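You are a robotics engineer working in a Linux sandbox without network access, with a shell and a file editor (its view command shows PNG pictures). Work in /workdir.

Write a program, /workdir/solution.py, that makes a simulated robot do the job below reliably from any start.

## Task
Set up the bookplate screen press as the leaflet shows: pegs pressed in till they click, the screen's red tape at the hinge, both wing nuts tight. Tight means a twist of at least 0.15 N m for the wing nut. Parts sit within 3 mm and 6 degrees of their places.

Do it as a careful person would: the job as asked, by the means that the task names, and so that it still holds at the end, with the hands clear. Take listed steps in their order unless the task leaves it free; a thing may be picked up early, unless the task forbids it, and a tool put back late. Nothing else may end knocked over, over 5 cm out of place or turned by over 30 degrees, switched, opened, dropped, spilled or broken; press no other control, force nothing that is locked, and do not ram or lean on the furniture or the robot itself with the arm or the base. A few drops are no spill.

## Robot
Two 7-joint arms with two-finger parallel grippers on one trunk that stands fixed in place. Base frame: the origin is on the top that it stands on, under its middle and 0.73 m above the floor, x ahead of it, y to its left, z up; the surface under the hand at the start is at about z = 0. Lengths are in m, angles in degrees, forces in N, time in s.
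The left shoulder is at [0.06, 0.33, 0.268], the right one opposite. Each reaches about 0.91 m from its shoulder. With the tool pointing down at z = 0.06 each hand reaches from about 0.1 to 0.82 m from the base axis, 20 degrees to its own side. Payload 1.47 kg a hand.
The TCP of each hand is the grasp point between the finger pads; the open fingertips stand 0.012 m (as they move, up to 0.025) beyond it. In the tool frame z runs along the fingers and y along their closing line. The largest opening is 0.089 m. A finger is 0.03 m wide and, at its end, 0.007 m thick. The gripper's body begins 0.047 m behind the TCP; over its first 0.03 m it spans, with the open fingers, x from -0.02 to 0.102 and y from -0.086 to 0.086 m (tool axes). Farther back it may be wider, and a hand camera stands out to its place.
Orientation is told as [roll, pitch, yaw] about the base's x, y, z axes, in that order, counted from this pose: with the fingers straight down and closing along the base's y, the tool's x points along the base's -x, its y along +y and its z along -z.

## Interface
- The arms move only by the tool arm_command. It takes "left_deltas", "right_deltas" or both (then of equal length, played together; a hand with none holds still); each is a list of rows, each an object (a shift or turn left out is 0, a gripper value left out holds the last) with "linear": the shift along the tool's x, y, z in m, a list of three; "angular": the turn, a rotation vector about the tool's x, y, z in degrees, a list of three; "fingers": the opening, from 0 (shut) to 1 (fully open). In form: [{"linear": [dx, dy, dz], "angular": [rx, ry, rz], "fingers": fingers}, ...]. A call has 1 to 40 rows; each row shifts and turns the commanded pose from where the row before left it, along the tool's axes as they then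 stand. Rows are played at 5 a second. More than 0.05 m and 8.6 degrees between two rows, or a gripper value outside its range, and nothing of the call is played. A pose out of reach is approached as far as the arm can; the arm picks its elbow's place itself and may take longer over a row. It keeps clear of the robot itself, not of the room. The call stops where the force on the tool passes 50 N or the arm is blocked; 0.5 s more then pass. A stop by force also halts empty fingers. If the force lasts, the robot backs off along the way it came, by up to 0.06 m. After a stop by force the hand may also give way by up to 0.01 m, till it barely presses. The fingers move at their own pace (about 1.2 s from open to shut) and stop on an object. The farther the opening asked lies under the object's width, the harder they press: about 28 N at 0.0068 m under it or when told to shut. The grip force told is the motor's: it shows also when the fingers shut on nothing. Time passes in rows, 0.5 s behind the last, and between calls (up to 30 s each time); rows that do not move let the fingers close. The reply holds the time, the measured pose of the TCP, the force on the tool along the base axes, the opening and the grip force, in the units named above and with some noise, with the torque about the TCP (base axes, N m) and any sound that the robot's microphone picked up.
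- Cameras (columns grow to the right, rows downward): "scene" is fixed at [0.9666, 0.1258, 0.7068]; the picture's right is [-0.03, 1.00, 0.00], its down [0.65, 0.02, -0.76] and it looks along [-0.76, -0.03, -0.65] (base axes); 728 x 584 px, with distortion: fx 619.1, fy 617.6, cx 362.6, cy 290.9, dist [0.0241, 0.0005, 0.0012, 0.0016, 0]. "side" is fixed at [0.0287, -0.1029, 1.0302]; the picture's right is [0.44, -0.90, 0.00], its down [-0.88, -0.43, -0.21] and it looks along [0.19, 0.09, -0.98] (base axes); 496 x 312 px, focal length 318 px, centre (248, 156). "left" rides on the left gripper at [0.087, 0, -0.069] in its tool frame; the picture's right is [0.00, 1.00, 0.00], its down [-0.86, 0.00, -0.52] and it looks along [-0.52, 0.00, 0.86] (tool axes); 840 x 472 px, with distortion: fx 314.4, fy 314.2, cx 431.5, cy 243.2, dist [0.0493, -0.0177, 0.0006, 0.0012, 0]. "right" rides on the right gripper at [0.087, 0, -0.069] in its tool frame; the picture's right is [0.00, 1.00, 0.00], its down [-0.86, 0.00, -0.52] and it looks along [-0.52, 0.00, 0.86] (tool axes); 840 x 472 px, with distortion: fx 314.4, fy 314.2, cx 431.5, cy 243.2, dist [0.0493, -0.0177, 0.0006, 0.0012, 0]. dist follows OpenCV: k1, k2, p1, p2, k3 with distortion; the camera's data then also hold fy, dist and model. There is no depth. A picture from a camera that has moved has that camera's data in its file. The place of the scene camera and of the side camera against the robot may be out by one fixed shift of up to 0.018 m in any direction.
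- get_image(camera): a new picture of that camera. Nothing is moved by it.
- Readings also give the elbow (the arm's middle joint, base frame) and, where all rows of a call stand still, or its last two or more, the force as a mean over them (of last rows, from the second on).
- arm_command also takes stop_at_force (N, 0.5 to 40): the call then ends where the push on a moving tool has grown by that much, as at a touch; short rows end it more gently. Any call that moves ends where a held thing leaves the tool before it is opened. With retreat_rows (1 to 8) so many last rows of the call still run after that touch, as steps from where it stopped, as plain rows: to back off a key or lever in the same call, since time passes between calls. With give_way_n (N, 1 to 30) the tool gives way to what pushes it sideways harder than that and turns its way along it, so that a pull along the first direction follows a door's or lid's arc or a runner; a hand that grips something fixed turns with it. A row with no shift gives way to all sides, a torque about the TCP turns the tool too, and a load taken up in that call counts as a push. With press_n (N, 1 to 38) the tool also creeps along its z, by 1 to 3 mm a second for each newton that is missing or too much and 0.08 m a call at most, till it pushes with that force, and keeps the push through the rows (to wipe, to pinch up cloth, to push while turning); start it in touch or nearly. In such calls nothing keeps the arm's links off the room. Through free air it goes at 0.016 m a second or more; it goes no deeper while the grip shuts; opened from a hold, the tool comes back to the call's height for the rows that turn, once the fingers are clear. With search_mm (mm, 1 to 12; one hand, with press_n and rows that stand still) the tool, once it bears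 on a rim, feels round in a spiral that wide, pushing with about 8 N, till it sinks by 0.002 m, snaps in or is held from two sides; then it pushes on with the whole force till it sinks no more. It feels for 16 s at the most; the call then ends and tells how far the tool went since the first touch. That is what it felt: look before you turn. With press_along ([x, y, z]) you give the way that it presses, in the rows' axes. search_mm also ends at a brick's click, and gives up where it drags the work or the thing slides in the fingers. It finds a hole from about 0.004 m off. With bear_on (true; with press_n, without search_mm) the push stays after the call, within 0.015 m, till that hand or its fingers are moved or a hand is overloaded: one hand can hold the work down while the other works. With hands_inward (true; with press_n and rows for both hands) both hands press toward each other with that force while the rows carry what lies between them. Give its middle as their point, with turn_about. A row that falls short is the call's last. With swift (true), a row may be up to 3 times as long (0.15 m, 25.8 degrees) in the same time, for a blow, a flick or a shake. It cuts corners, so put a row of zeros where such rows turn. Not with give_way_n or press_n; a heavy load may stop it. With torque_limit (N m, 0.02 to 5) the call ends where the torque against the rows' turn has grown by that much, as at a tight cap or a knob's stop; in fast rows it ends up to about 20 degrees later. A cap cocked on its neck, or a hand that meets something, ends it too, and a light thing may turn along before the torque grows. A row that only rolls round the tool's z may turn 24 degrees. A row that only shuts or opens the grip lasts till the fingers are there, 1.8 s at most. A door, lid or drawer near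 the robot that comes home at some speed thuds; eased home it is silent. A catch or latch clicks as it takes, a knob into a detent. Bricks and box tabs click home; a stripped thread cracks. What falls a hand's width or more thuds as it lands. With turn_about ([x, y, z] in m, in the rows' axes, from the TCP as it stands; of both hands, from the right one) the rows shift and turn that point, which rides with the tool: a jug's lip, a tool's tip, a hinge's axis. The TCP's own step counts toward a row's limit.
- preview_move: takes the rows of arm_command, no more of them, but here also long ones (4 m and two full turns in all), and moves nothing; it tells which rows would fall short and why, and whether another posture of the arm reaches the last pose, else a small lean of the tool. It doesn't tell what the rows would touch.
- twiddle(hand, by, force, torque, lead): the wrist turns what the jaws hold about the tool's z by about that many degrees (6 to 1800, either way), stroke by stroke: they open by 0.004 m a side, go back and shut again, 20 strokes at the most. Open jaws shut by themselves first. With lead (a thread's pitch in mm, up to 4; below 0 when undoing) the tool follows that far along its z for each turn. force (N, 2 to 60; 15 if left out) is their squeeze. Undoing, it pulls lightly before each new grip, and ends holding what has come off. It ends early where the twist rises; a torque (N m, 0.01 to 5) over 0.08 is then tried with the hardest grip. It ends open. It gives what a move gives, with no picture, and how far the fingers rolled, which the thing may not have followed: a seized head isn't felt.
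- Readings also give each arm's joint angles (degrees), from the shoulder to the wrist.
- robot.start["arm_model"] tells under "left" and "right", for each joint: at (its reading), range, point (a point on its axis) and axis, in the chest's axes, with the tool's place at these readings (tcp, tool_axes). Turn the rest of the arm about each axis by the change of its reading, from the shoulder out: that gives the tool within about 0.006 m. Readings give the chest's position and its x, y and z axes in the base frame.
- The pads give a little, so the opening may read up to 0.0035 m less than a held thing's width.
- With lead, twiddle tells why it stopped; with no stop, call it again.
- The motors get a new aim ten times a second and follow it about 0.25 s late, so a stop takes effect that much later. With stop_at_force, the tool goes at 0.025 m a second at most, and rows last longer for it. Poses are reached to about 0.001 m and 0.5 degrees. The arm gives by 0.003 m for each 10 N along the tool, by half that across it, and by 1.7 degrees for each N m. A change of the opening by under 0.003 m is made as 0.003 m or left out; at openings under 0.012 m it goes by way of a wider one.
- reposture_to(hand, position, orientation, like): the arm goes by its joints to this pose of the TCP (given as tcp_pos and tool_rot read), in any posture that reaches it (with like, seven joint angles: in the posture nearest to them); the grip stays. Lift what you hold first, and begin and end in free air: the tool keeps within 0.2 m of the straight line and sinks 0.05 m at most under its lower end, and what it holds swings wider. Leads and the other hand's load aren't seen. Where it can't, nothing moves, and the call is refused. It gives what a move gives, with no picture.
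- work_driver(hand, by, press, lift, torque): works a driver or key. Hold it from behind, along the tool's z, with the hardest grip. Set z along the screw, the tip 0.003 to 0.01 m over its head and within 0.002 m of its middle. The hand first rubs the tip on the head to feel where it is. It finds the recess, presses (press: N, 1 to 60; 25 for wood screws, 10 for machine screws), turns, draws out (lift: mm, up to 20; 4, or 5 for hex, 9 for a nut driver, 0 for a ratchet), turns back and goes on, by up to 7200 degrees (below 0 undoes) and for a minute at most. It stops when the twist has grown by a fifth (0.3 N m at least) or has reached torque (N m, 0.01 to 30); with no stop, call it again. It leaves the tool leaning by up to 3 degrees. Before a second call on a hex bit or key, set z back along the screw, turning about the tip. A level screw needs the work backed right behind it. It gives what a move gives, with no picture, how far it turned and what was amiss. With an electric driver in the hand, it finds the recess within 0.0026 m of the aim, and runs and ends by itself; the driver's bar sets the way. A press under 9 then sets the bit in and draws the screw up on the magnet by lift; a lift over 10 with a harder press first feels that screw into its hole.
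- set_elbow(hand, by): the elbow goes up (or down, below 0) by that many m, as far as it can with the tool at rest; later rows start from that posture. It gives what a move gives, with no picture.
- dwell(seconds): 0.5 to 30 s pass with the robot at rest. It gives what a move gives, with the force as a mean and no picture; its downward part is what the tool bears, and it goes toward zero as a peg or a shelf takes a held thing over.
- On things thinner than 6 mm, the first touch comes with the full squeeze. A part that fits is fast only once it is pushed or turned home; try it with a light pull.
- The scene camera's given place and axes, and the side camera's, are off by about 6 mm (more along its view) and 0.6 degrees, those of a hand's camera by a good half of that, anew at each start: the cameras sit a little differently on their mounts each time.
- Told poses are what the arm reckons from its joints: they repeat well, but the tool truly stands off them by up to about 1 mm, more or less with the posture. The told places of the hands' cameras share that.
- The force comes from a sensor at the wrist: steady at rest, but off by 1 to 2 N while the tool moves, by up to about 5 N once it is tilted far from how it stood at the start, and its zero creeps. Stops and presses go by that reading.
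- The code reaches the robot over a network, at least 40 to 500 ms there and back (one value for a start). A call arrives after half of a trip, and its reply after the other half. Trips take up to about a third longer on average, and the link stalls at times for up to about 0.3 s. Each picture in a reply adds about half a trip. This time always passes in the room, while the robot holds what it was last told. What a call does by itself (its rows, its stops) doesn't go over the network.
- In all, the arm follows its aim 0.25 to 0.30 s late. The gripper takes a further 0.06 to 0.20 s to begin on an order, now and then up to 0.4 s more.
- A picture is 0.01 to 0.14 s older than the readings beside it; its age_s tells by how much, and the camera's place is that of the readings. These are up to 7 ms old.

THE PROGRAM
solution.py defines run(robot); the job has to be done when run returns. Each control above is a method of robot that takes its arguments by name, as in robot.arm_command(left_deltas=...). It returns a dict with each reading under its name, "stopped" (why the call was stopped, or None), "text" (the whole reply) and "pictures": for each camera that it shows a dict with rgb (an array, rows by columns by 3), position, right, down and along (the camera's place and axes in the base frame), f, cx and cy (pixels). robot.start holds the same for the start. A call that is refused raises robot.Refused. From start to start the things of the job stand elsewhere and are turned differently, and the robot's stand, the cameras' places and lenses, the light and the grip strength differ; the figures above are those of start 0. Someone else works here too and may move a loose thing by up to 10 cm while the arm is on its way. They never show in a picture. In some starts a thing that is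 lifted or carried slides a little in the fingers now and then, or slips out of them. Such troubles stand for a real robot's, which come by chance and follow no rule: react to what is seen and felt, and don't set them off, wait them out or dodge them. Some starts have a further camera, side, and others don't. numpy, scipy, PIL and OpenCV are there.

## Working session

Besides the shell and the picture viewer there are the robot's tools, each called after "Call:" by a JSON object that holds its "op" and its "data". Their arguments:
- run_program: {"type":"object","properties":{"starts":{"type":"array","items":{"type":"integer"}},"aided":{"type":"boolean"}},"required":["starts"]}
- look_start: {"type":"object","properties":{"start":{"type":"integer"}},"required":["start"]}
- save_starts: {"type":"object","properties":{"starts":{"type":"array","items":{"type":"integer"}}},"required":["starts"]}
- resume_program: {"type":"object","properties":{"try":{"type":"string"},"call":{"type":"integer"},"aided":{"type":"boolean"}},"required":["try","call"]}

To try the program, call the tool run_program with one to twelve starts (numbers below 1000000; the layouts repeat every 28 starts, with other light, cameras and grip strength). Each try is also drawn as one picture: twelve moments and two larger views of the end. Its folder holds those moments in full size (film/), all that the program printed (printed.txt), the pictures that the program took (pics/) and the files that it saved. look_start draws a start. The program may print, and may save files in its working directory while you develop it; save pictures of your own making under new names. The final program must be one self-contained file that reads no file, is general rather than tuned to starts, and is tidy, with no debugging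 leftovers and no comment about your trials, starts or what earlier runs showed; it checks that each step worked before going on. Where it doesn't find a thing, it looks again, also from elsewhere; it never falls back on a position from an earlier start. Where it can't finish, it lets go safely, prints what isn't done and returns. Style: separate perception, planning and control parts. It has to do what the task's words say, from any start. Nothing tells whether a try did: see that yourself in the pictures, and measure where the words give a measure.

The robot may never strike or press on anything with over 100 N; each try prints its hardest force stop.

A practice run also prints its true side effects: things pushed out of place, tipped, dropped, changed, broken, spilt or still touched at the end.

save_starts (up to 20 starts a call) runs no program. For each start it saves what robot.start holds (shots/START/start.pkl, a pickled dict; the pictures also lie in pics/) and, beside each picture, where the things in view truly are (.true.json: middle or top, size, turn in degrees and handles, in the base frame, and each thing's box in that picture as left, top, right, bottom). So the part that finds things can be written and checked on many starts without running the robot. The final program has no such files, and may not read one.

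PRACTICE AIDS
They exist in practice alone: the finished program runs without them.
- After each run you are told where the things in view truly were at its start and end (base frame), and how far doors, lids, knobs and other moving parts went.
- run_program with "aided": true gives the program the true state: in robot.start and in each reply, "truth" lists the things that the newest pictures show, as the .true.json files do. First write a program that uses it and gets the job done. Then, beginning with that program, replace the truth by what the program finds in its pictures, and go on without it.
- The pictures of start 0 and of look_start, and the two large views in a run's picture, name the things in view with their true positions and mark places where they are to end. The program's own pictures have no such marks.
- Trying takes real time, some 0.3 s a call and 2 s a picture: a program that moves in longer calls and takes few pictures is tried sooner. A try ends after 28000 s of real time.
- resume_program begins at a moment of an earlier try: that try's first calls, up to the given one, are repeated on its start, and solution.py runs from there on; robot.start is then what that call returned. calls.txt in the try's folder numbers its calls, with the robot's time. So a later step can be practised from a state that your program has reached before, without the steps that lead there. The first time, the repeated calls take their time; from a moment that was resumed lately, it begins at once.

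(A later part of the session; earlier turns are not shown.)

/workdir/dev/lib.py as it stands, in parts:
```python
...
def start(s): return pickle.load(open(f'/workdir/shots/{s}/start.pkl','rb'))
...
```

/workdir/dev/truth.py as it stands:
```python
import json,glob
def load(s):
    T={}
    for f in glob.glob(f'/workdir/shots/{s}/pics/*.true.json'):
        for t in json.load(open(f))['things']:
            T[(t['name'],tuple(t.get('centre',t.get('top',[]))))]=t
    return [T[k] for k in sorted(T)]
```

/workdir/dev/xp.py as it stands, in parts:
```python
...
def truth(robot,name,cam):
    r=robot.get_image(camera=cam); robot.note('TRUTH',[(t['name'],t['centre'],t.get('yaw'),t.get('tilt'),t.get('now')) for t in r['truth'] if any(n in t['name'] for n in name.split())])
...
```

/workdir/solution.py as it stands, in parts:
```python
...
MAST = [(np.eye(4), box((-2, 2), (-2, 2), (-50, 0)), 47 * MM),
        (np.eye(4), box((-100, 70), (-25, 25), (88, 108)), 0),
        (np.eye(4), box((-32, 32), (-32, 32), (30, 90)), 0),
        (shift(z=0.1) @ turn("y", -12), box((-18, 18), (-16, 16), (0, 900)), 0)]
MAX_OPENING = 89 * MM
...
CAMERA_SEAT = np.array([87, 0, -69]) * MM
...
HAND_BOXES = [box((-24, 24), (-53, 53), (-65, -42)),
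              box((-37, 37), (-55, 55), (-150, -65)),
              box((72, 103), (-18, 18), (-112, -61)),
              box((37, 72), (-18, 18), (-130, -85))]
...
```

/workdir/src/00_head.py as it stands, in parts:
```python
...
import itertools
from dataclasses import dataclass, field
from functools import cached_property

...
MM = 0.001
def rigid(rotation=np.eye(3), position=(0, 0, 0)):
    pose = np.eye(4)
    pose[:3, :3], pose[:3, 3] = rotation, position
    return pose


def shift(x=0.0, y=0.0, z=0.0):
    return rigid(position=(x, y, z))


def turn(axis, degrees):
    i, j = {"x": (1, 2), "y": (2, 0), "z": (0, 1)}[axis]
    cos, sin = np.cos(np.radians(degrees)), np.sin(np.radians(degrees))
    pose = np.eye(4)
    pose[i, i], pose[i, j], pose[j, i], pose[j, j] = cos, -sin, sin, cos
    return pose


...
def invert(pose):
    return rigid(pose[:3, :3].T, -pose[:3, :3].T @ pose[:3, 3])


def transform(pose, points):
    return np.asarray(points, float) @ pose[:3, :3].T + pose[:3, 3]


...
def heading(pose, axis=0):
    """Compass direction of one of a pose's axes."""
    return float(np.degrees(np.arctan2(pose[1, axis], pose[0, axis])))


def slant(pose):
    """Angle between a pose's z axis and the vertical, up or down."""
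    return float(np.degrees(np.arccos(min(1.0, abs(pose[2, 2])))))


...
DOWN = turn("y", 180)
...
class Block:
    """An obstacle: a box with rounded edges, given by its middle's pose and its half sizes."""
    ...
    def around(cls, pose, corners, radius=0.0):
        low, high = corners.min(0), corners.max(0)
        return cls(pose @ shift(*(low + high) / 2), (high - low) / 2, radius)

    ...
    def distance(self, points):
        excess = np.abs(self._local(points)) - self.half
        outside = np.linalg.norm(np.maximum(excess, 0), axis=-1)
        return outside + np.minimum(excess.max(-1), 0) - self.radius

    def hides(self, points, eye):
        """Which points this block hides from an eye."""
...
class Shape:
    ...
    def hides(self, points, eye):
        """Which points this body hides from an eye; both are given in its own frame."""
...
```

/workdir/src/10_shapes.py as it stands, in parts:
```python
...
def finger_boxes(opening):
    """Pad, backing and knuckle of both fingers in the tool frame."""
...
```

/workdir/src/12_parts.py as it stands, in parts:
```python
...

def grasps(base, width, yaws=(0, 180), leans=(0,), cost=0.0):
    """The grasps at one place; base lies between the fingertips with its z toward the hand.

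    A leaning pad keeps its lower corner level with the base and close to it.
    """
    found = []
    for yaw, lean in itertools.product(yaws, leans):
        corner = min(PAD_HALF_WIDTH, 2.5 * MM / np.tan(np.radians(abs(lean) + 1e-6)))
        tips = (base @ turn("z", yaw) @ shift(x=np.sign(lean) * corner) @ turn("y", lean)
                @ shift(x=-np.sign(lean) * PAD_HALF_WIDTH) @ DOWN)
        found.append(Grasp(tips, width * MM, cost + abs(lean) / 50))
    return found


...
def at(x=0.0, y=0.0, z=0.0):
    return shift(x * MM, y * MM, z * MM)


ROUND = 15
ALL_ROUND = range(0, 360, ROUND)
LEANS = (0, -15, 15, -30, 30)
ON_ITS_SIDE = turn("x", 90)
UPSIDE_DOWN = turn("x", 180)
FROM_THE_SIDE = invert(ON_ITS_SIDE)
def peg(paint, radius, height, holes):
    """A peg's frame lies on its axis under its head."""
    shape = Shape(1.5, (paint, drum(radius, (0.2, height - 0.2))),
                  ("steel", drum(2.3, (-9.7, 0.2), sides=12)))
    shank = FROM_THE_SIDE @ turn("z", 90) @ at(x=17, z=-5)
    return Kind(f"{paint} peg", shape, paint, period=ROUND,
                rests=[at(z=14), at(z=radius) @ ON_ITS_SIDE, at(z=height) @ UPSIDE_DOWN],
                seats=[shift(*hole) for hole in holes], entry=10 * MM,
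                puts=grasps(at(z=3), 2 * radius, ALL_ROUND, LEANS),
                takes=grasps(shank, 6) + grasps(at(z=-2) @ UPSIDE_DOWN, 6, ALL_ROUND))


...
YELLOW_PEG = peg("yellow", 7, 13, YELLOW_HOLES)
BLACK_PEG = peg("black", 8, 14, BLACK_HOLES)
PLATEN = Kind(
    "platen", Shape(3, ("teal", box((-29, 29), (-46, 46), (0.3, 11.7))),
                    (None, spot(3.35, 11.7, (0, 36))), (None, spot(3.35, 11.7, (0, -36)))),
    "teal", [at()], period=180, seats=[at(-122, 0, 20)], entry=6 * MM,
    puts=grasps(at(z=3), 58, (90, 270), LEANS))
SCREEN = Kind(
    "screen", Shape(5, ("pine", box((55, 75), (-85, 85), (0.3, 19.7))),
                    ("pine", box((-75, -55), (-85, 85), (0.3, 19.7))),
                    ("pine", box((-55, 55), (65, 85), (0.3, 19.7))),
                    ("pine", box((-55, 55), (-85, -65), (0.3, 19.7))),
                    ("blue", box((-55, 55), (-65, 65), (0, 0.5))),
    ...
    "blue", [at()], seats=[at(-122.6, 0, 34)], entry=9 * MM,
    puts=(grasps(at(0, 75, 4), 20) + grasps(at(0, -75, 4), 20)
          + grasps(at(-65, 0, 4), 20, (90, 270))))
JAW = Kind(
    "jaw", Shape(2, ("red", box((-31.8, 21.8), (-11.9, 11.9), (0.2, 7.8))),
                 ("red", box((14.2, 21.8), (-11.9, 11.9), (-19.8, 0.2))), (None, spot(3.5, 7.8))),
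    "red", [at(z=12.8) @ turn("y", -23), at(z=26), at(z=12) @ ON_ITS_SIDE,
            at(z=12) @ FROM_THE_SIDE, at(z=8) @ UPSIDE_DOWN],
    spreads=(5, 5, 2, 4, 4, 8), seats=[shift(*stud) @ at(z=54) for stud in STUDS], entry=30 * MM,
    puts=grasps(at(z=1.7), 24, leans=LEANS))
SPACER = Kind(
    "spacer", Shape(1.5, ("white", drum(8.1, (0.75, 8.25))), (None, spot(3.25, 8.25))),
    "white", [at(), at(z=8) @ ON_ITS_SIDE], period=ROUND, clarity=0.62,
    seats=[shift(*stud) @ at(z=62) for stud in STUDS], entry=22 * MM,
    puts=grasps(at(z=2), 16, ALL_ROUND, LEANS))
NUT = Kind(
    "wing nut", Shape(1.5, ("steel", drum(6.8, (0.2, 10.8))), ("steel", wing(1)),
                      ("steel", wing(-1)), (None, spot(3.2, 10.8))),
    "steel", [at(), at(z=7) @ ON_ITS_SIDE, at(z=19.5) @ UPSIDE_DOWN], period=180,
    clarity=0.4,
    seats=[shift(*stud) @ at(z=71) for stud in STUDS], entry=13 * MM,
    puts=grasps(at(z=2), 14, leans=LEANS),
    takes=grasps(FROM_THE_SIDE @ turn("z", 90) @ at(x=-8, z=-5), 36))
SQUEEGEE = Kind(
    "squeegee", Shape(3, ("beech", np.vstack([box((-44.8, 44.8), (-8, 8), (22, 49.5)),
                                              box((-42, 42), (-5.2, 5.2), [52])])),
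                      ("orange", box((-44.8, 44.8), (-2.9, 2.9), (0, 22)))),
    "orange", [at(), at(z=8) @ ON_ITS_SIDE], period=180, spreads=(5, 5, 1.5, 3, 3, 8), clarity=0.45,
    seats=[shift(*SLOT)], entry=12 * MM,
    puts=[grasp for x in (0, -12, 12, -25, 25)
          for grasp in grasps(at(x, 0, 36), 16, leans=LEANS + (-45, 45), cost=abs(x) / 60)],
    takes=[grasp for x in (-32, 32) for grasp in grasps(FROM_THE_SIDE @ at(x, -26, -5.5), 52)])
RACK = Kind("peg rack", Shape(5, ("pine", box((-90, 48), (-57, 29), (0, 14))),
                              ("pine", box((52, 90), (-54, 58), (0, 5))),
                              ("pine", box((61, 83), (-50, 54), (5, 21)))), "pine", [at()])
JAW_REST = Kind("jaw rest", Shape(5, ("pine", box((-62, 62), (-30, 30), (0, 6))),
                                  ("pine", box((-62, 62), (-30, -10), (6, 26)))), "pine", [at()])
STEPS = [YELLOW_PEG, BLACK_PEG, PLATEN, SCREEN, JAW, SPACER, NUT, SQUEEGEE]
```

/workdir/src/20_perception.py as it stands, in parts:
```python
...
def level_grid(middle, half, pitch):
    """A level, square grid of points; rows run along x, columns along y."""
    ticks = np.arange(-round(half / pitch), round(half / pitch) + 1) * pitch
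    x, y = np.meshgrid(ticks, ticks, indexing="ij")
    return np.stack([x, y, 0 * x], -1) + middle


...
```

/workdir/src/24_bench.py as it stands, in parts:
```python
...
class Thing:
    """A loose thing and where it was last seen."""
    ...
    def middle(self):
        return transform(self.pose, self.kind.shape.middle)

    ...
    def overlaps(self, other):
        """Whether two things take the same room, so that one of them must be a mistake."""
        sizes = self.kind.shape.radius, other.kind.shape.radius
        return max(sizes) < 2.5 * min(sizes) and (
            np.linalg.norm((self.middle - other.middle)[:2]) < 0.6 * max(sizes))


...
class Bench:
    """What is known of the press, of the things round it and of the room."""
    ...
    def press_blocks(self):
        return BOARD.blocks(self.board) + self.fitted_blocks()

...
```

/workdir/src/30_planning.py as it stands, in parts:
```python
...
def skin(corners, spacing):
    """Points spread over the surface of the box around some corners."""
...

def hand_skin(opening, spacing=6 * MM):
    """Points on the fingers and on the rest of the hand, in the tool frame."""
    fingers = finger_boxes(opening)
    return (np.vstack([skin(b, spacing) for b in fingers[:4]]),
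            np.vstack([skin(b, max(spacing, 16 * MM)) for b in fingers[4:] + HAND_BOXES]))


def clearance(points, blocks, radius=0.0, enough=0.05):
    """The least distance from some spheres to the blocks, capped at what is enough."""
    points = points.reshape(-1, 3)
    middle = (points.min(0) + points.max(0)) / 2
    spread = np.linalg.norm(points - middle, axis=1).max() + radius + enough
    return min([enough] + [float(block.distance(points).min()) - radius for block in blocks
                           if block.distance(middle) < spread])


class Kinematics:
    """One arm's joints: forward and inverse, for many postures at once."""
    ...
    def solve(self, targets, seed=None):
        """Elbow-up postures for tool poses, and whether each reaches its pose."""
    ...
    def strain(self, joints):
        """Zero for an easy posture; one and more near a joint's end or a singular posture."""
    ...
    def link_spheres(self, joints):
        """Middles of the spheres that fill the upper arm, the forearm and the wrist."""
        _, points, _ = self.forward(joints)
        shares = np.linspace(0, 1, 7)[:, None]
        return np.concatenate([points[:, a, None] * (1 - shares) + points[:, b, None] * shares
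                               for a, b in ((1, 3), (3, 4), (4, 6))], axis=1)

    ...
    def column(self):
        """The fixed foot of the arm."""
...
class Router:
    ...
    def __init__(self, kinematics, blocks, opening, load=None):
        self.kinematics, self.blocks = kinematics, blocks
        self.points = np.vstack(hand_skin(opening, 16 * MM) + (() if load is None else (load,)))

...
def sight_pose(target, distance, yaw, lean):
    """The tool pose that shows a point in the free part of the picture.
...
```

```bash
cd /workdir; python3 - <<'E'
s=open('src/24_bench.py').read()
s=s.replace('''        sizes = self.kind.shape.radius, other.kind.shape.radius
        return max(sizes) < 2.5 * min(sizes) and (
''','''        sizes = self.kind.shape.radius, other.kind.shape.radius
        alike = bool(self.kind.seats) == bool(other.kind.seats)
        return alike and max(sizes) < 2.5 * min(sizes) and (
''')
open('src/24_bench.py','w').write(s)
s=open('src/12_parts.py').read()
s=s.replace('''(5, 21)))), "pine", [at()])''','''(5, 21)))),
            "pine", [at()], clarity=0.55)''').replace('''(6, 26)))), "pine", [at()])''','''(6, 26)))),
                "pine", [at()], clarity=0.6)''')
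s=s.replace("ALL_ROUND = range(0, 360, ROUND)\n","")
s=s.replace("def grasps(base, width, yaws=(0, 180), leans=(0,), cost=0.0):","def grasps(base, width, leans=(0,), yaws=(0,), cost=0.0):")
s=s.replace("grasps(at(z=3), 2 * radius, ALL_ROUND, LEANS)","grasps(at(z=3), 2 * radius, LEANS)")
s=s.replace("takes=grasps(shank, 6) + grasps(at(z=-2) @ UPSIDE_DOWN, 6, ALL_ROUND))","takes=grasps(shank, 6, yaws=BOTH_WAYS) + grasps(at(z=-2) @ UPSIDE_DOWN, 6))")
s=s.replace("grasps(at(z=3), 58, (90, 270), LEANS)","grasps(at(z=3), 58, LEANS, [90])")
s=s.replace('''(grasps(at(0, 75, 4), 20) + grasps(at(0, -75, 4), 20)
          + grasps(at(-65, 0, 4), 20, (90, 270))))''','''[grasp for bar in (at(0, 75, 4), at(0, -75, 4), at(-65, 0, 4) @ turn("z", 90))
          for grasp in grasps(bar, 20, yaws=BOTH_WAYS)])''')
s=s.replace("grasps(at(z=1.7), 24, leans=LEANS)","grasps(at(z=2), 24, LEANS, BOTH_WAYS)")
s=s.replace("grasps(at(z=2), 16, ALL_ROUND, LEANS)","grasps(at(z=2), 16, LEANS)")
s=s.replace("grasps(at(z=2), 14, leans=LEANS)","grasps(at(z=2), 14, LEANS)")
s=s.replace("at(x=-8, z=-5), 36))","at(x=-8, z=-5), 36, yaws=BOTH_WAYS))")
s=s.replace("16, leans=LEANS + (-45, 45), cost=","16, LEANS + (-45, 45), cost=")
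s=s.replace("takes=[grasp for x in (-32, 32) for grasp in grasps(FROM_THE_SIDE @ at(x, -26, -5.5), 52)])","takes=[grasp for x in (-32, 32)\n           for grasp in grasps(FROM_THE_SIDE @ at(x, -26, -5.5), 52, yaws=BOTH_WAYS)])")
s=s.replace("ON_ITS_SIDE = turn","BOTH_WAYS = (0, 180)\nON_ITS_SIDE = turn")
open('src/12_parts.py','w').write(s)

p=open('src/30_planning.py').read()
a=p.index('def hand_skin'); b=p.index('def clearance')
p=p[:a]+'''@lru_cache(maxsize=64)
def hand_skin(opening, coarse=False):
    """Points on the fingers and on the rest of the hand, in the tool frame."""
    fingers, scale = finger_boxes(opening), 2.5 * MM if coarse else MM
    return (np.vstack([skin(corners, 5 * scale) for corners in fingers[:4]]),
            np.vstack([skin(corners, 8 * scale) for corners in fingers[4:]]
                      + [skin(corners, 16 * MM) for corners in HAND_BOXES]))


'''+p[b:]
p=p.replace("hand_skin(opening, 16 * MM)","hand_skin(opening, coarse=True)")
open('src/30_planning.py','w').write(p)
s=open('src/00_head.py').read()
s=s.replace("from functools import cached_property","from functools import cached_property, lru_cache")
open('src/00_head.py','w').write(s)
E
cat > src/32_choice.py <<'E'


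STAND_OFF = 45 * MM
LIFT = 16 * MM
HOVER = 10 * MM


def raised(pose, height):
    return shift(z=height) @ pose


def backed(tool, distance):
    return tool @ shift(z=-distance)


def load_skin(kind, held):
    """Points on a held part, in the tool frame."""
    return np.vstack([transform(held, skin(corners, 10 * MM)) for corners in kind.shape.solids])


@dataclass
class Plan:
    """A tool pose that was chosen for one arm."""
    side: str
    tool: np.ndarray
    joints: np.ndarray
    opening: float
    cost: float
    grasp: Grasp = None


class Planner:
    """Chooses tool poses for one arm: easy to reach and with room round the hand."""

    def __init__(self, side, kinematics, blocks):
        self.side, self.kinematics, self.blocks = side, kinematics, blocks
        self.with_column = blocks + kinematics.column()

    def crowding(self, way, joints, opening):
        """Zero where the arm has plenty of room along some poses, infinite where it has none."""
        fingers, body = hand_skin(opening)
        nearest = min(clearance(transform(pose, fingers), self.with_column, enough=2 * MM)
                      for pose in way)
        if nearest < 0.8 * MM:
            return np.inf
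        room = min(clearance(self.kinematics.link_spheres(joints), self.blocks,
                             Kinematics.LINK_RADIUS),
                   *[clearance(transform(pose, body), self.with_column) for pose in way])
        if room < 4 * MM:
            return np.inf
        beside = clearance(transform(raised(way[0], 5 * MM), fingers), self.with_column)
        return max(0, 1 - beside / (7 * MM)) + max(0, 1 - room / (25 * MM))

    def cheapest(self, ways, openings, costs=0.0, limit=np.inf, allowed=lambda way: True):
        """The best of some ways, each a list of poses of which the first is the goal, or None.

        The first opening is the best; the others are for lack of room.
        """
        if not len(ways):
            return None
        ways = np.array(ways)
        joints, reached = self.kinematics.solve(ways[:, 0])
        ends, also_reached = self.kinematics.solve(ways[:, -1], joints)
        strains = np.maximum(self.kinematics.strain(joints), self.kinematics.strain(ends))
        costs = np.where(reached & also_reached & (strains < 1), costs + 1.5 * strains, np.inf)
        best = None
        for k in np.argsort(costs):
            if costs[k] >= limit:
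                break
            for rank, opening in enumerate(openings if allowed(ways[k]) else ()):
                cost = costs[k] + 0.3 * rank + self.crowding(ways[k], joints[k], opening)
                if cost < limit:
                    best, limit = Plan(self.side, ways[k, 0], joints[k], opening, cost), cost
                if cost < costs[k] + 0.4:
                    break
        return best

    def sight(self, target, distance, yaws, leans, costs=0.0):
        """A pose from which the camera has a free view of a point; costs go by yaw and lean."""
        def unhidden(way):
            eye = transform(way[0], CAMERA_SEAT)
            points = level_grid(target + (0, 0, 10 * MM), 12 * MM, 12 * MM).reshape(-1, 3)
            return not any(block.hides(points, eye).any() and block.distance(target) > 8 * MM
                           for block in self.with_column)

        ways = [[sight_pose(target, distance, yaw, lean)] for yaw in yaws for lean in leans]
        costs = np.broadcast_to(costs, (len(yaws), len(leans))).ravel()
        return self.cheapest(ways, [MAX_OPENING], costs, allowed=unhidden)

    def pick(self, thing, grasp, limit=np.inf):
        """The best way to apply a grasp to a thing that lies somewhere."""
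        def lifts_freely(way):
            load = load_skin(thing.kind, invert(way[0]) @ thing.pose)
            return all(clearance(transform(pose, load), self.with_column, enough=4 * MM) > 3 * MM
                       for pose in way_out(way[0]))

        tools = [thing.pose @ twin @ grasp.tool for twin in thing.kind.twins]
        ways = [[backed(tool, STAND_OFF * share) for share in (0, 0.4, 1)] + way_out(tool)
                for tool in tools if tool[2, 2] < -0.64 and abs(tool[2, 1]) < 0.15]
        openings = [min(MAX_OPENING, grasp.width + gain * MM) for gain in (14, 7)]
        plan = self.cheapest(ways, openings, grasp.cost, limit, lifts_freely)
        return plan and replace(plan, grasp=grasp)

    def put(self, kind, held, width, seat):
        """The best way to set a part, held at a pose in the tool frame, into a seat."""
        tools = [seat @ twin @ invert(held) for twin in kind.twins]
        ways = [[raised(tool, (kind.entry + HOVER) * share) for share in (0, 0.5, 1)]
                for tool in tools]
        return self.cheapest(ways, [width + gain * MM for gain in (8, 4)])


def way_out(tool):
    """The poses through which a part is lifted: straight up, then back along the fingers."""
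    return [raised(tool, LIFT), backed(raised(tool, LIFT), STAND_OFF - LIFT)]


def hands_fit(giver_opening, taker, taker_opening):
    """The room between two hands at a handover; taker is one tool's pose in the other's frame."""
    blocks = [Block.around(np.eye(4), corners)
              for corners in finger_boxes(giver_opening) + HAND_BOXES]
    fingers, body = hand_skin(taker_opening)
    return min(min(clearance(transform(backed(taker, back), fingers), blocks),
                   clearance(transform(backed(taker, back), body), blocks) - 8 * MM)
               for back in (0, 15 * MM, STAND_OFF))


def plan_handover(giver, taker, kind, held, width, seat):
    """Plans for two arms' planners by which a held part passes to a grasp that can seat it."""
    options = []
    for grasp in (grasp for grasp in kind.puts if slant(grasp.tips) < 1):
        put = taker.put(kind, invert(grasp.tool), grasp.width, seat)
        for twin in kind.twins if put else ():
            other = held @ twin @ grasp.tool
            square = max(abs(other[1, 1]), abs(other[0, 1]), abs(other[2, 1])) > 0.995
            if square and (room := hands_fit(width + 6 * MM, other, grasp.width + 9 * MM)) > MM:
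                blind = other[2, 0] < -0.5
                options.append((put.cost + grasp.cost + blind - min(room, 5 * MM) / (10 * MM),
                                other, grasp))
    best = None
    for cost, other, grasp in sorted(options, key=lambda option: option[0])[:4]:
        plans = meeting(giver, taker, transform(held, kind.shape.middle), width, other, grasp)
        if plans and (best is None or cost + plans[0].cost + plans[1].cost < best[0]):
            best = (cost + plans[0].cost + plans[1].cost, *plans)
    return best


def meeting(giver, taker, middle, width, other, grasp):
    """Where two hands best meet, both slanting down, with the taker at a pose on the giver."""
    across = np.array([0, 0, 1]) - other[:3, 2]
    up = -np.array([0, 0, 1]) - other[:3, 2]
    up = up if np.linalg.norm(up) > 0.3 else np.array([1.0, 0, 0])
    axes = np.array([across, np.cross(up, across), np.cross(across, np.cross(up, across))])
    frame = rigid((axes / np.linalg.norm(axes, axis=1, keepdims=True)).T, middle)
    toward = heading(rigid(np.tile((taker.kinematics.base - giver.kinematics.base)[:, None], 3)))
    tools = np.array([shift(x, y, z) @ turn("z", toward + yaw) @ turn("x", roll) @ invert(frame)
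                      for x in (0.2, 0.26, 0.32) for y in (-0.08, 0, 0.08) for z in (0.13, 0.17)
                      for yaw in (-50, -25, 0, 25, 50) for roll in (-25, 0, 25)])
    costs = tools[:, 2, 3]
    for planner, poses in ((giver, tools), (taker, tools @ other)):
        joints, reached = planner.kinematics.solve(poses)
        costs = costs + np.where(reached, planner.kinematics.strain(joints), np.inf)
    for tool in tools[np.argsort(costs)[:40]]:
        plans = [planner.cheapest([[pose, backed(pose, STAND_OFF)]], [opening], limit=1.5)
                 for planner, pose, opening in ((giver, tool, width + 6 * MM),
                                                (taker, tool @ other, grasp.width + 9 * MM))]
        if all(plans):
            return plans[0], replace(plans[1], grasp=grasp)
    return None


def plan_fetch(planners, thing, seat):
    """The pick with which a thing can be brought to a seat, by one hand if possible, or None."""
    kind, best, least = thing.kind, None, np.inf
    for grasp in sorted(kind.puts, key=lambda grasp: grasp.cost):
        for planner in planners:
            pick = planner.pick(thing, grasp, least)
            put = pick and planner.put(kind, invert(grasp.tool), grasp.width, seat)
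            if put and pick.cost + put.cost < least:
                best, least = pick, pick.cost + put.cost
    if best:
        return best
    picks = [(planner.pick(thing, grasp), planner, other) for grasp in kind.takes
             for planner, other in (planners, planners[::-1])]
    for pick, planner, other in sorted((p for p in picks if p[0]), key=lambda p: p[0].cost):
        if pick.cost < least:
            passing = plan_handover(planner, other, kind, invert(pick.grasp.tool),
                                    pick.grasp.width, seat)
            if passing and pick.cost + passing[0] < least:
                best, least = pick, pick.cost + passing[0]
    return best
E
sed -i 's/from dataclasses import dataclass, field/from dataclasses import dataclass, field, replace/' src/00_head.py
cat > dev/world.py <<'E'
exec(open('/workdir/dev/lib2.py').read())
import truth,time
KN={'yellow':YELLOW_PEG,'black':BLACK_PEG,'platen':PLATEN,'screen':SCREEN,'clamp':JAW,'spacer':SPACER,'wing':NUT,'squeegee':SQUEEGEE,'rack':RACK,'jaw rest':JAW_REST}
def tpose(t):
    K=[K for k,K in KN.items() if k in t['name']]
    if not K: return None
    K=K[0]; y=t['yaw']; tl=t['tilt']
    if K in(RACK,JAW_REST): return Thing(K,shift(*t['centre'][:2])@turn('z',y))
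    if K is JAW: R=turn('z',y+90)@turn('y',-tl); rest=at(z={23:12.8,0:26}.get(tl,15))@R
    elif tl>45: rest=turn('z',y+(270 if 'peg' in K.name else 90 if tl==90 else 270))@K.rests[1]
    else: rest=turn('z',y+90)@K.rests[0]
    m=transform(rest,K.shape.middle); return Thing(K,shift(t['centre'][0]-m[0],t['centre'][1]-m[1])@rest)
def world(s):
    T=truth.load(s); B=shift(*[t for t in T if 'hinge' in t['name']][0]['pivot'][:2]); L=[t for t in T if t['name']=='leaflet']
    b=Bench(B,shift(L[0]['centre'][0]-.095,L[0]['centre'][1])@turn('z',L[0]['yaw']+90) if L else B@at(65))
    for t in T:
        th=tpose(t) if 'yaw' in t else None
        if th and not any(o.kind is th.kind and np.linalg.norm(o.middle-th.middle)<.005 for o in b.loose): b.loose.append(th)
    return b
E
cat > dev/t_plan.py <<'E'
exec(open('/workdir/dev/world.py').read())
for s in map(int,sys.argv[1:]):
    b=world(s); st=start(s); K={h:Kinematics(st,h) for h in('left','right')}; t0=time.time(); out=[]
    park={h:K[h].solve(shift(.2,sg*.52,.26)@turn('z',sg*100)@DOWN)[0][0] for h,sg in(('left',1),('right',-1))}
    for kind in STEPS:
        for seat in kind.seats:
            th=[t for t in b.loose if t.kind is kind]
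            if th:
                th=th[0]; P=[Planner(h,K[h],b.blocks(th)+b.walls+[TABLE]+K[o].column()) for h,o in(('left','right'),('right','left'))]
                p=plan_fetch(P,th,b.board@seat)
                if p is None: out.append(f'!!{kind.name} {th.middle*1e3}')
                else:
                    txt=f'{kind.name[:3]} {p.side[0]}{p.cost:.1f}'+(f'/{slant(p.tool):.0f}°' if slant(p.tool)>1 else '')
                    if p.grasp in kind.takes:
                        Q=P if p.side=='left' else P[::-1]; h=plan_handover(*Q,kind,invert(p.grasp.tool),p.grasp.width,b.board@seat); txt+=f'>H{h[0]:.1f}'
                    else: txt+='>%.1f'%P[p.side!='left'].put(kind,invert(p.grasp.tool),p.grasp.width,b.board@seat).cost
                    out.append(txt)
                b.loose.remove(th)
            b.fitted.append(Thing(kind,seat))
    print(s,' '.join(out),'%.0fs'%(time.time()-t0),flush=True)
E
python3 dev/t_plan.py 0 1 4
```

```text
0 yel l0.5>H-0.1 yel l0.0>0.4 yel r0.0>0.0 bla l0.1>H-0.5 bla l0.0>0.0 pla l0.6/30°>0.3 scr l0.1>0.0 jaw r1.1/8°>0.1 jaw r0.0/23°>0.2 spa r0.0>0.0 spa l0.0>0.0 win l0.6>H-0.5 win l0.2>0.0 squ l0.0>0.0 7s
1 yel l0.0>H-0.1 yel l0.0>0.4 yel l0.0>0.0 bla l0.7>H-0.5 bla r0.1>H-0.5 pla r0.6>0.6 scr l0.0>0.0 jaw l0.8/23°>0.5 !!jaw [128.  414.    5.3] spa l0.0>0.0 spa l0.0>0.0 win l0.0>H-0.5 win r0.2>H-0.5 squ r0.0>0.0 8s
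4 yel l0.6/30°>0.0 yel l0.6/30°>0.0 yel r0.2>H-0.5 bla l0.3/15°>0.0 bla l0.4/15°>0.0 pla r0.0>0.7 scr l0.1>0.0 jaw l0.0/23°>0.2 jaw r0.1/23°>0.2 spa l0.4/15°>0.0 spa r0.1>0.0 win r0.0>H-0.5 !!wing nut [ 631. -382.    7.] !!squeegee [ 190. -493.    8.] 6s
```

```bash
cd /workdir; export OMP_NUM_THREADS=1 OPENBLAS_NUM_THREADS=1; (python3 dev/t_plan.py $(seq 2 2 27) > /tmp/a.txt &  python3 dev/t_plan.py $(seq 3 2 27) > /tmp/b.txt; wait); cat /tmp/a.txt /tmp/b.txt | sort -n | python3 -c "
import sys,re
for l in sys.stdin:
    it=re.findall(r'!![^\]]*\]|\w{3} [lr][\d.]+(?:/\d+°)?>H?-?[\d.]+',l)
    print(l.split()[0],[i for i in it if i[0]=='!' or max(map(float,re.findall(r'\d\.\d',i)))>=0.9])
"
```

```text
2 ['!!black peg [109. -26.   8.]', '!!jaw [168.  339.    5.3]']
3 ['!!black peg [60. 68.  8.]', 'pla l0.3>1.1']
4 ['!!wing nut [ 631. -382.    7.]', '!!squeegee [ 190. -493.    8.]']
5 ['pla r0.9/30°>0.3', 'spa r1.2/15°>0.0']
6 ['pla l1.1/30°>0.3']
7 ['jaw r0.9/7°>0.2']
8 ['jaw l1.1/7°>0.2', 'spa r1.8/15°>0.0', '!!squeegee [ 81. -15.  26.]']
9 ['!!wing nut [ 591. -106.    7.]']
10 ['!!yellow peg [ 289. -107.    7.]', '!!jaw [130.  422.    5.3]', '!!jaw [150.  250.    5.3]']
11 ['pla r1.0/30°>0.3']
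12 ['!!wing nut [ 498. -198.    7.]', '!!wing nut [ 518.  -111.     9.8]']
13 ['!!black peg [ 72. -43.   8.]', '!!platen [ 90. 466.   6.]', '!!spacer [ 528.  -147.     4.5]']
14 ['!!jaw [157.  285.    5.3]', 'win l1.1>H-0.5']
15 []
17 ['!!jaw [164.  433.    5.3]']
19 ['!!black peg [98.  0.  8.]', 'pla l1.0/30°>0.3']
21 ['!!wing nut [ 551. -406.    7.]']
23 ['!!black peg [ 132. -403.    8.]', '!!wing nut [ 430. -265.    7.]']
25 ['yel l1.1>H-0.5', 'pla l1.2/30°>0.3']
27 ['bla l2.1>H-0.5', 'bla l0.9>H-0.5', 'scr r1.4>0.0', '!!jaw [ -2.  418.    5.3]']Traceback (most recent call last):
  File "/workdir/dev/t_plan.py", line 3, in <module>
    b=world(s); st=start(s); K={h:Kinematics(st,h) for h in('left','right')}; t0=time.time(); out=[]
  File "<string>", line 14, in world
IndexError: list index out of range
```

```bash
cd /workdir; python3 - <<'E'
s=open('dev/world.py').read()
s=s.replace("B=shift(*[t for t in T if 'hinge' in t['name']][0]['pivot'][:2]); L=","H=[t for t in T if 'hinge' in t['name']]; B=shift(*H[0]['pivot'][:2]) if H else shift(*PIV[s]); L=")
s=s.replace("def world(s):","PIV={}\ndef world(s):")
open('dev/world.py','w').write(s)
E
cat > dev/t_why.py <<'E'
exec(open('/workdir/dev/world.py').read())
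def name(b,blk,K):
    for nm,L in [('mast',MAST),('leaf',b.leaflet),('wall',b.walls),('table',[TABLE])]:
        if any(blk is x for x in L): return nm
    for nm,L in [('col'+h,K[h].column()) for h in K]+[('press',b.press_blocks())]+[(t.kind.name,t.blocks) for t in b.loose]:
        if any(np.allclose(blk.pose,x.pose) for x in L): return nm
def why(s,x,y):
    b=world(s); st=start(s); K={h:Kinematics(st,h) for h in('left','right')}
    th=min(b.loose,key=lambda t:np.hypot(t.middle[0]*1e3-x,t.middle[1]*1e3-y)); 
    b.loose=[t for t in b.loose if t is th or not t.kind.seats or STEPS.index(t.kind)>=STEPS.index(th.kind)]
    print('==',s,th.kind.name,th.middle*1e3,'head',heading(th.pose,2 if slant(th.pose)>45 else 0).__round__(),'board',b.board[:2,3]*1e3)
    for h,o in(('left','right'),('right','left')):
        P=Planner(h,K[h],b.blocks(th)+b.walls+[TABLE]+K[o].column()); out=[]
        for g in list(th.kind.puts)+list(th.kind.takes):
            for tw in th.kind.twins:
                T=th.pose@tw@g.tool
                if not(T[2,2]<-.64 and abs(T[2,1])<.15): continue
                q,ok=K[h].solve(T)
                if not ok[0]: out.append('ik'); continue
                sr=K[h].strain(q)[0]; f,bd=hand_skin(g.width+.007); m=lambda pts,bl,r=0:min((float(B.distance(pts).min())-r,name(b,B,K)) for B in sorted(bl,key=lambda B:B.distance(pts).min())[:1])
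                c=[m(transform(T,f),P.with_column),m(transform(T,bd),P.with_column),m(K[h].link_spheres(q)[0],P.blocks,.055)]
                out.append('s%.1f'%sr+''.join(' %s:%s%.0f'%(k,n,v*1e3) for k,(v,n),lim in zip('fbl',c,(.0008,.004,.004)) if v<lim))
        print('  ',h,' | '.join(out[:14]))
for a in sys.argv[1:]: why(*map(int,a.split(',')))
E
python3 dev/t_why.py 1,128,414 2,109,-26 2,168,339 3,60,68 4,631,-382 4,190,-493 8,81,-15 9,591,-106 10,289,-107 10,130,422 10,150,250 12,498,-198 12,518,-111 13,72,-43 13,90,466 14,157,285 17,164,433 19,98,0 21,551,-406 23,132,-403 23,430,-265 27,-2,418; python3 -c "
import sys; sys.path.insert(0,'dev'); import truth
print([s for s in range(28) if not [t for t in truth.load(s) if 'hinge' in t['name']]])"
```

```text
== 1 jaw [128.  414.    5.3] head -23 board [457.  80.]
   left ik | ik | ik | ik | ik | ik | ik | ik
   right ik | ik | ik | ik | ik | ik | ik | ik
== 2 black peg [109. -26.   8.] head -16 board [457. 180.]
   left s0.1 b:mast-5 | s0.1 b:mast-14
   right s0.2 b:mast-5 | s0.2 b:mast-14
== 2 jaw [168.  339.    5.3] head -12 board [457. 180.]
   left ik | ik | ik | ik | ik | ik | ik | ik
   right s0.0 b:colleft-40 l:colleft-92 | s0.1 b:colleft-40 l:colleft-104 | s0.0 b:colleft-35 l:colleft-48 | s0.0 b:colleft-35 l:colleft-5 | s0.0 b:colleft-40 l:colleft-92 | s0.0 b:colleft-16 l:colleft-48 | s0.1 b:colleft-40 l:colleft-104 | s0.0 l:colleft-5
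== 3 black peg [60. 68.  8.] head -147 board [407. 180.]
   left s0.6 b:mast-9 | s0.6 b:mast0
   right s0.0 b:mast-9 | s0.0 b:mast0
== 4 wing nut [ 631. -382.    7.] head -13 board [ 457. -170.]
   left ik | ik
   right s0.0 b:leaf-17 l:leaf-4 | s1.3 b:leaf-17 l:leaf-4
== 4 squeegee [ 190. -493.    8.] head 142 board [ 457. -170.]
   left ik | ik | ik | ik
   right ik | ik | s1.3 | s1.3
== 8 squeegee [ 81. -15.  26.] head 101 board [407. 180.]
   left s0.0 b:mast-10 | s1.3 b:mast-10 | s0.0 f:mast-3 b:mast-10 | s1.1 f:mast-3 b:mast-9 | s1.1 f:mast-3 b:mast-9 | s1.6 f:mast-3 b:mast-10 | s0.0 f:mast0 b:mast-4 | s6.3 f:mast-4 b:mast-10 | s6.3 f:mast-4 b:mast-10 | s1.7 f:mast0 b:mast-4 | s0.0 b:mast3 | s20.4 f:mast-1 b:mast-12 | s20.4 f:mast-1 b:mast-12 | s1.7 b:mast3
   right s0.8 b:mast-10 | s0.0 b:mast-10 | s0.9 f:mast-3 b:mast-10 | s0.0 f:mast-3 b:mast-9 | s1.2 f:mast-3 b:mast-9 | s0.9 f:mast-3 b:mast-10 | s1.9 f:mast0 b:mast-4 | s0.0 f:mast-4 b:mast-10 | s1.4 f:mast-4 b:mast-10 | s1.9 f:mast0 b:mast-4 | s1.6 b:mast3 | s0.0 f:mast-1 b:mast-12 | s1.5 f:mast-1 b:mast-12 | s1.6 b:mast3
== 9 wing nut [ 591. -106.    7.] head -63 board [457. 130.]
   left s0.0 f:leaf-2 b:leaf-34 l:leaf-17 | s0.3 f:leaf-2 b:leaf-34 l:leaf-17
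   right s0.0 f:leaf-2 b:leaf-34 l:leaf-17 | s0.0 f:leaf-2 b:leaf-34 l:leaf-17
== 10 yellow peg [ 289. -107.    7.] head -118 board [407. 180.]
   left s0.0 f:yellow peg-3 | s0.0 f:yellow peg-3
   right s0.7 f:yellow peg-3 | s0.1 f:yellow peg-3
== 10 jaw [130.  422.    5.3] head 65 board [407. 180.]
   left ik | ik | ik | ik | ik | ik | ik | ik
   right s0.1 b:colleft-42 l:colleft-76 | s0.7 b:colleft-46 l:colleft-77 | s0.4 b:colleft-41 l:colleft-73 | ik | s0.0 b:colleft-36 l:colleft-76 | s0.2 b:colleft-9 l:colleft-73 | s0.7 b:colleft-46 l:colleft-77 | ik
== 10 jaw [150.  250.    5.3] head -105 board [407. 180.]
   left ik | ik | ik | ik | ik | ik | ik | ik
   right s0.0 b:colleft-4 l:colleft-13 | ik | s0.0 b:colleft-6 l:colleft-9 | s0.0 b:colleft-4 | s1.6 b:colleft-4 l:colleft-13 | s1.5 b:colleft-6 l:colleft-9 | ik | s1.4 b:colleft-4
== 12 wing nut [ 498. -198.    7.] head 142 board [457.  30.]
   left s1.0 f:leaf0 b:squeegee-1 | s0.0 f:leaf0 b:squeegee-1
   right s0.0 f:leaf0 b:squeegee-1 | s0.0 f:leaf0 b:squeegee-1
== 12 wing nut [ 518.  -111.     9.8] head 24 board [457.  30.]
   left s0.0 f:leaf-12 b:leaf0 | s0.0 f:leaf-12 b:leaf-40 | s0.0 f:leaf-14 | s0.0 f:leaf-8 b:leaf-45 | s0.0 f:leaf-8 b:leaf-16 | s0.0 f:leaf-14 b:leaf-10 | s0.0 f:leaf-12 | s0.0 f:leaf-5 b:leaf-45 l:leaf-33 | s0.0 f:leaf-5 b:leaf-35 l:leaf-33 | s0.0 f:leaf-12
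   right s1.9 f:leaf-12 b:leaf0 | s0.0 f:leaf-12 b:leaf-40 | s1.7 f:leaf-14 | s0.0 f:leaf-8 b:leaf-45 | s1.9 f:leaf-8 b:leaf-16 | s0.9 f:leaf-14 b:leaf-10 | s5.3 f:leaf-12 | s0.0 f:leaf-5 b:leaf-45 l:leaf-33 | s1.9 f:leaf-5 b:leaf-35 l:leaf-33 | s5.3 f:leaf-12
== 13 black peg [ 72. -43.   8.] head -97 board [407. 180.]
   left s0.1 b:mast-12 | s1.2 b:mast-12
   right s1.6 b:mast-12 | s0.2 b:mast-12
== 13 platen [ 90. 466.   6.] head -119 board [407. 180.]
   left ik | ik | ik | ik | ik | ik | s1.2 | ik | ik | s1.2
   right ik | ik | ik | ik | ik | ik | ik | ik | ik | ik
== 14 jaw [157.  285.    5.3] head -115 board [457. 180.]
   left ik | s1.5 b:colleft1 | ik | ik | ik | ik | s1.5 b:colleft1 | ik
   right ik | ik | s0.0 b:colleft-10 l:colleft-10 | s0.0 b:colleft-9 l:colleft-12 | ik | s0.9 b:colleft-10 l:colleft-11 | ik | s0.6 b:colleft-9 l:colleft-12
== 17 jaw [164.  433.    5.3] head -36 board [457. 130.]
   left ik | s1.3 | ik | ik | ik | ik | s1.3 | ik
   right ik | ik | ik | ik | ik | ik | ik | ik
== 19 black peg [98.  0.  8.] head 71 board [457. 180.]
   left s0.3 b:mast-5 | s0.1 b:mast-5
   right s0.2 b:mast-5 | s0.9 b:mast-5
== 21 wing nut [ 551. -406.    7.] head -41 board [ 457. -170.]
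   left ik | ik
   right s0.0 b:leaf-4 | s0.1 b:leaf-4
== 23 black peg [ 132. -403.    8.] head 145 board [457. -70.]
   left ik | ik
   right ik | ik
== 23 wing nut [ 430. -265.    7.] head -64 board [457. -70.]
   left s0.0 b:squeegee4 | s1.5 b:squeegee4
   right s0.1 b:squeegee4 | s0.1 b:squeegee4
== 27 jaw [ -2.  418.    5.3] head 8 board [407. 180.]
   left ik | s0.7 b:colleft-8 | ik | ik | ik | ik | s1.0 b:colleft-8 | ik
   right ik | ik | ik | ik | ik | ik | ik | ik
[16]
```

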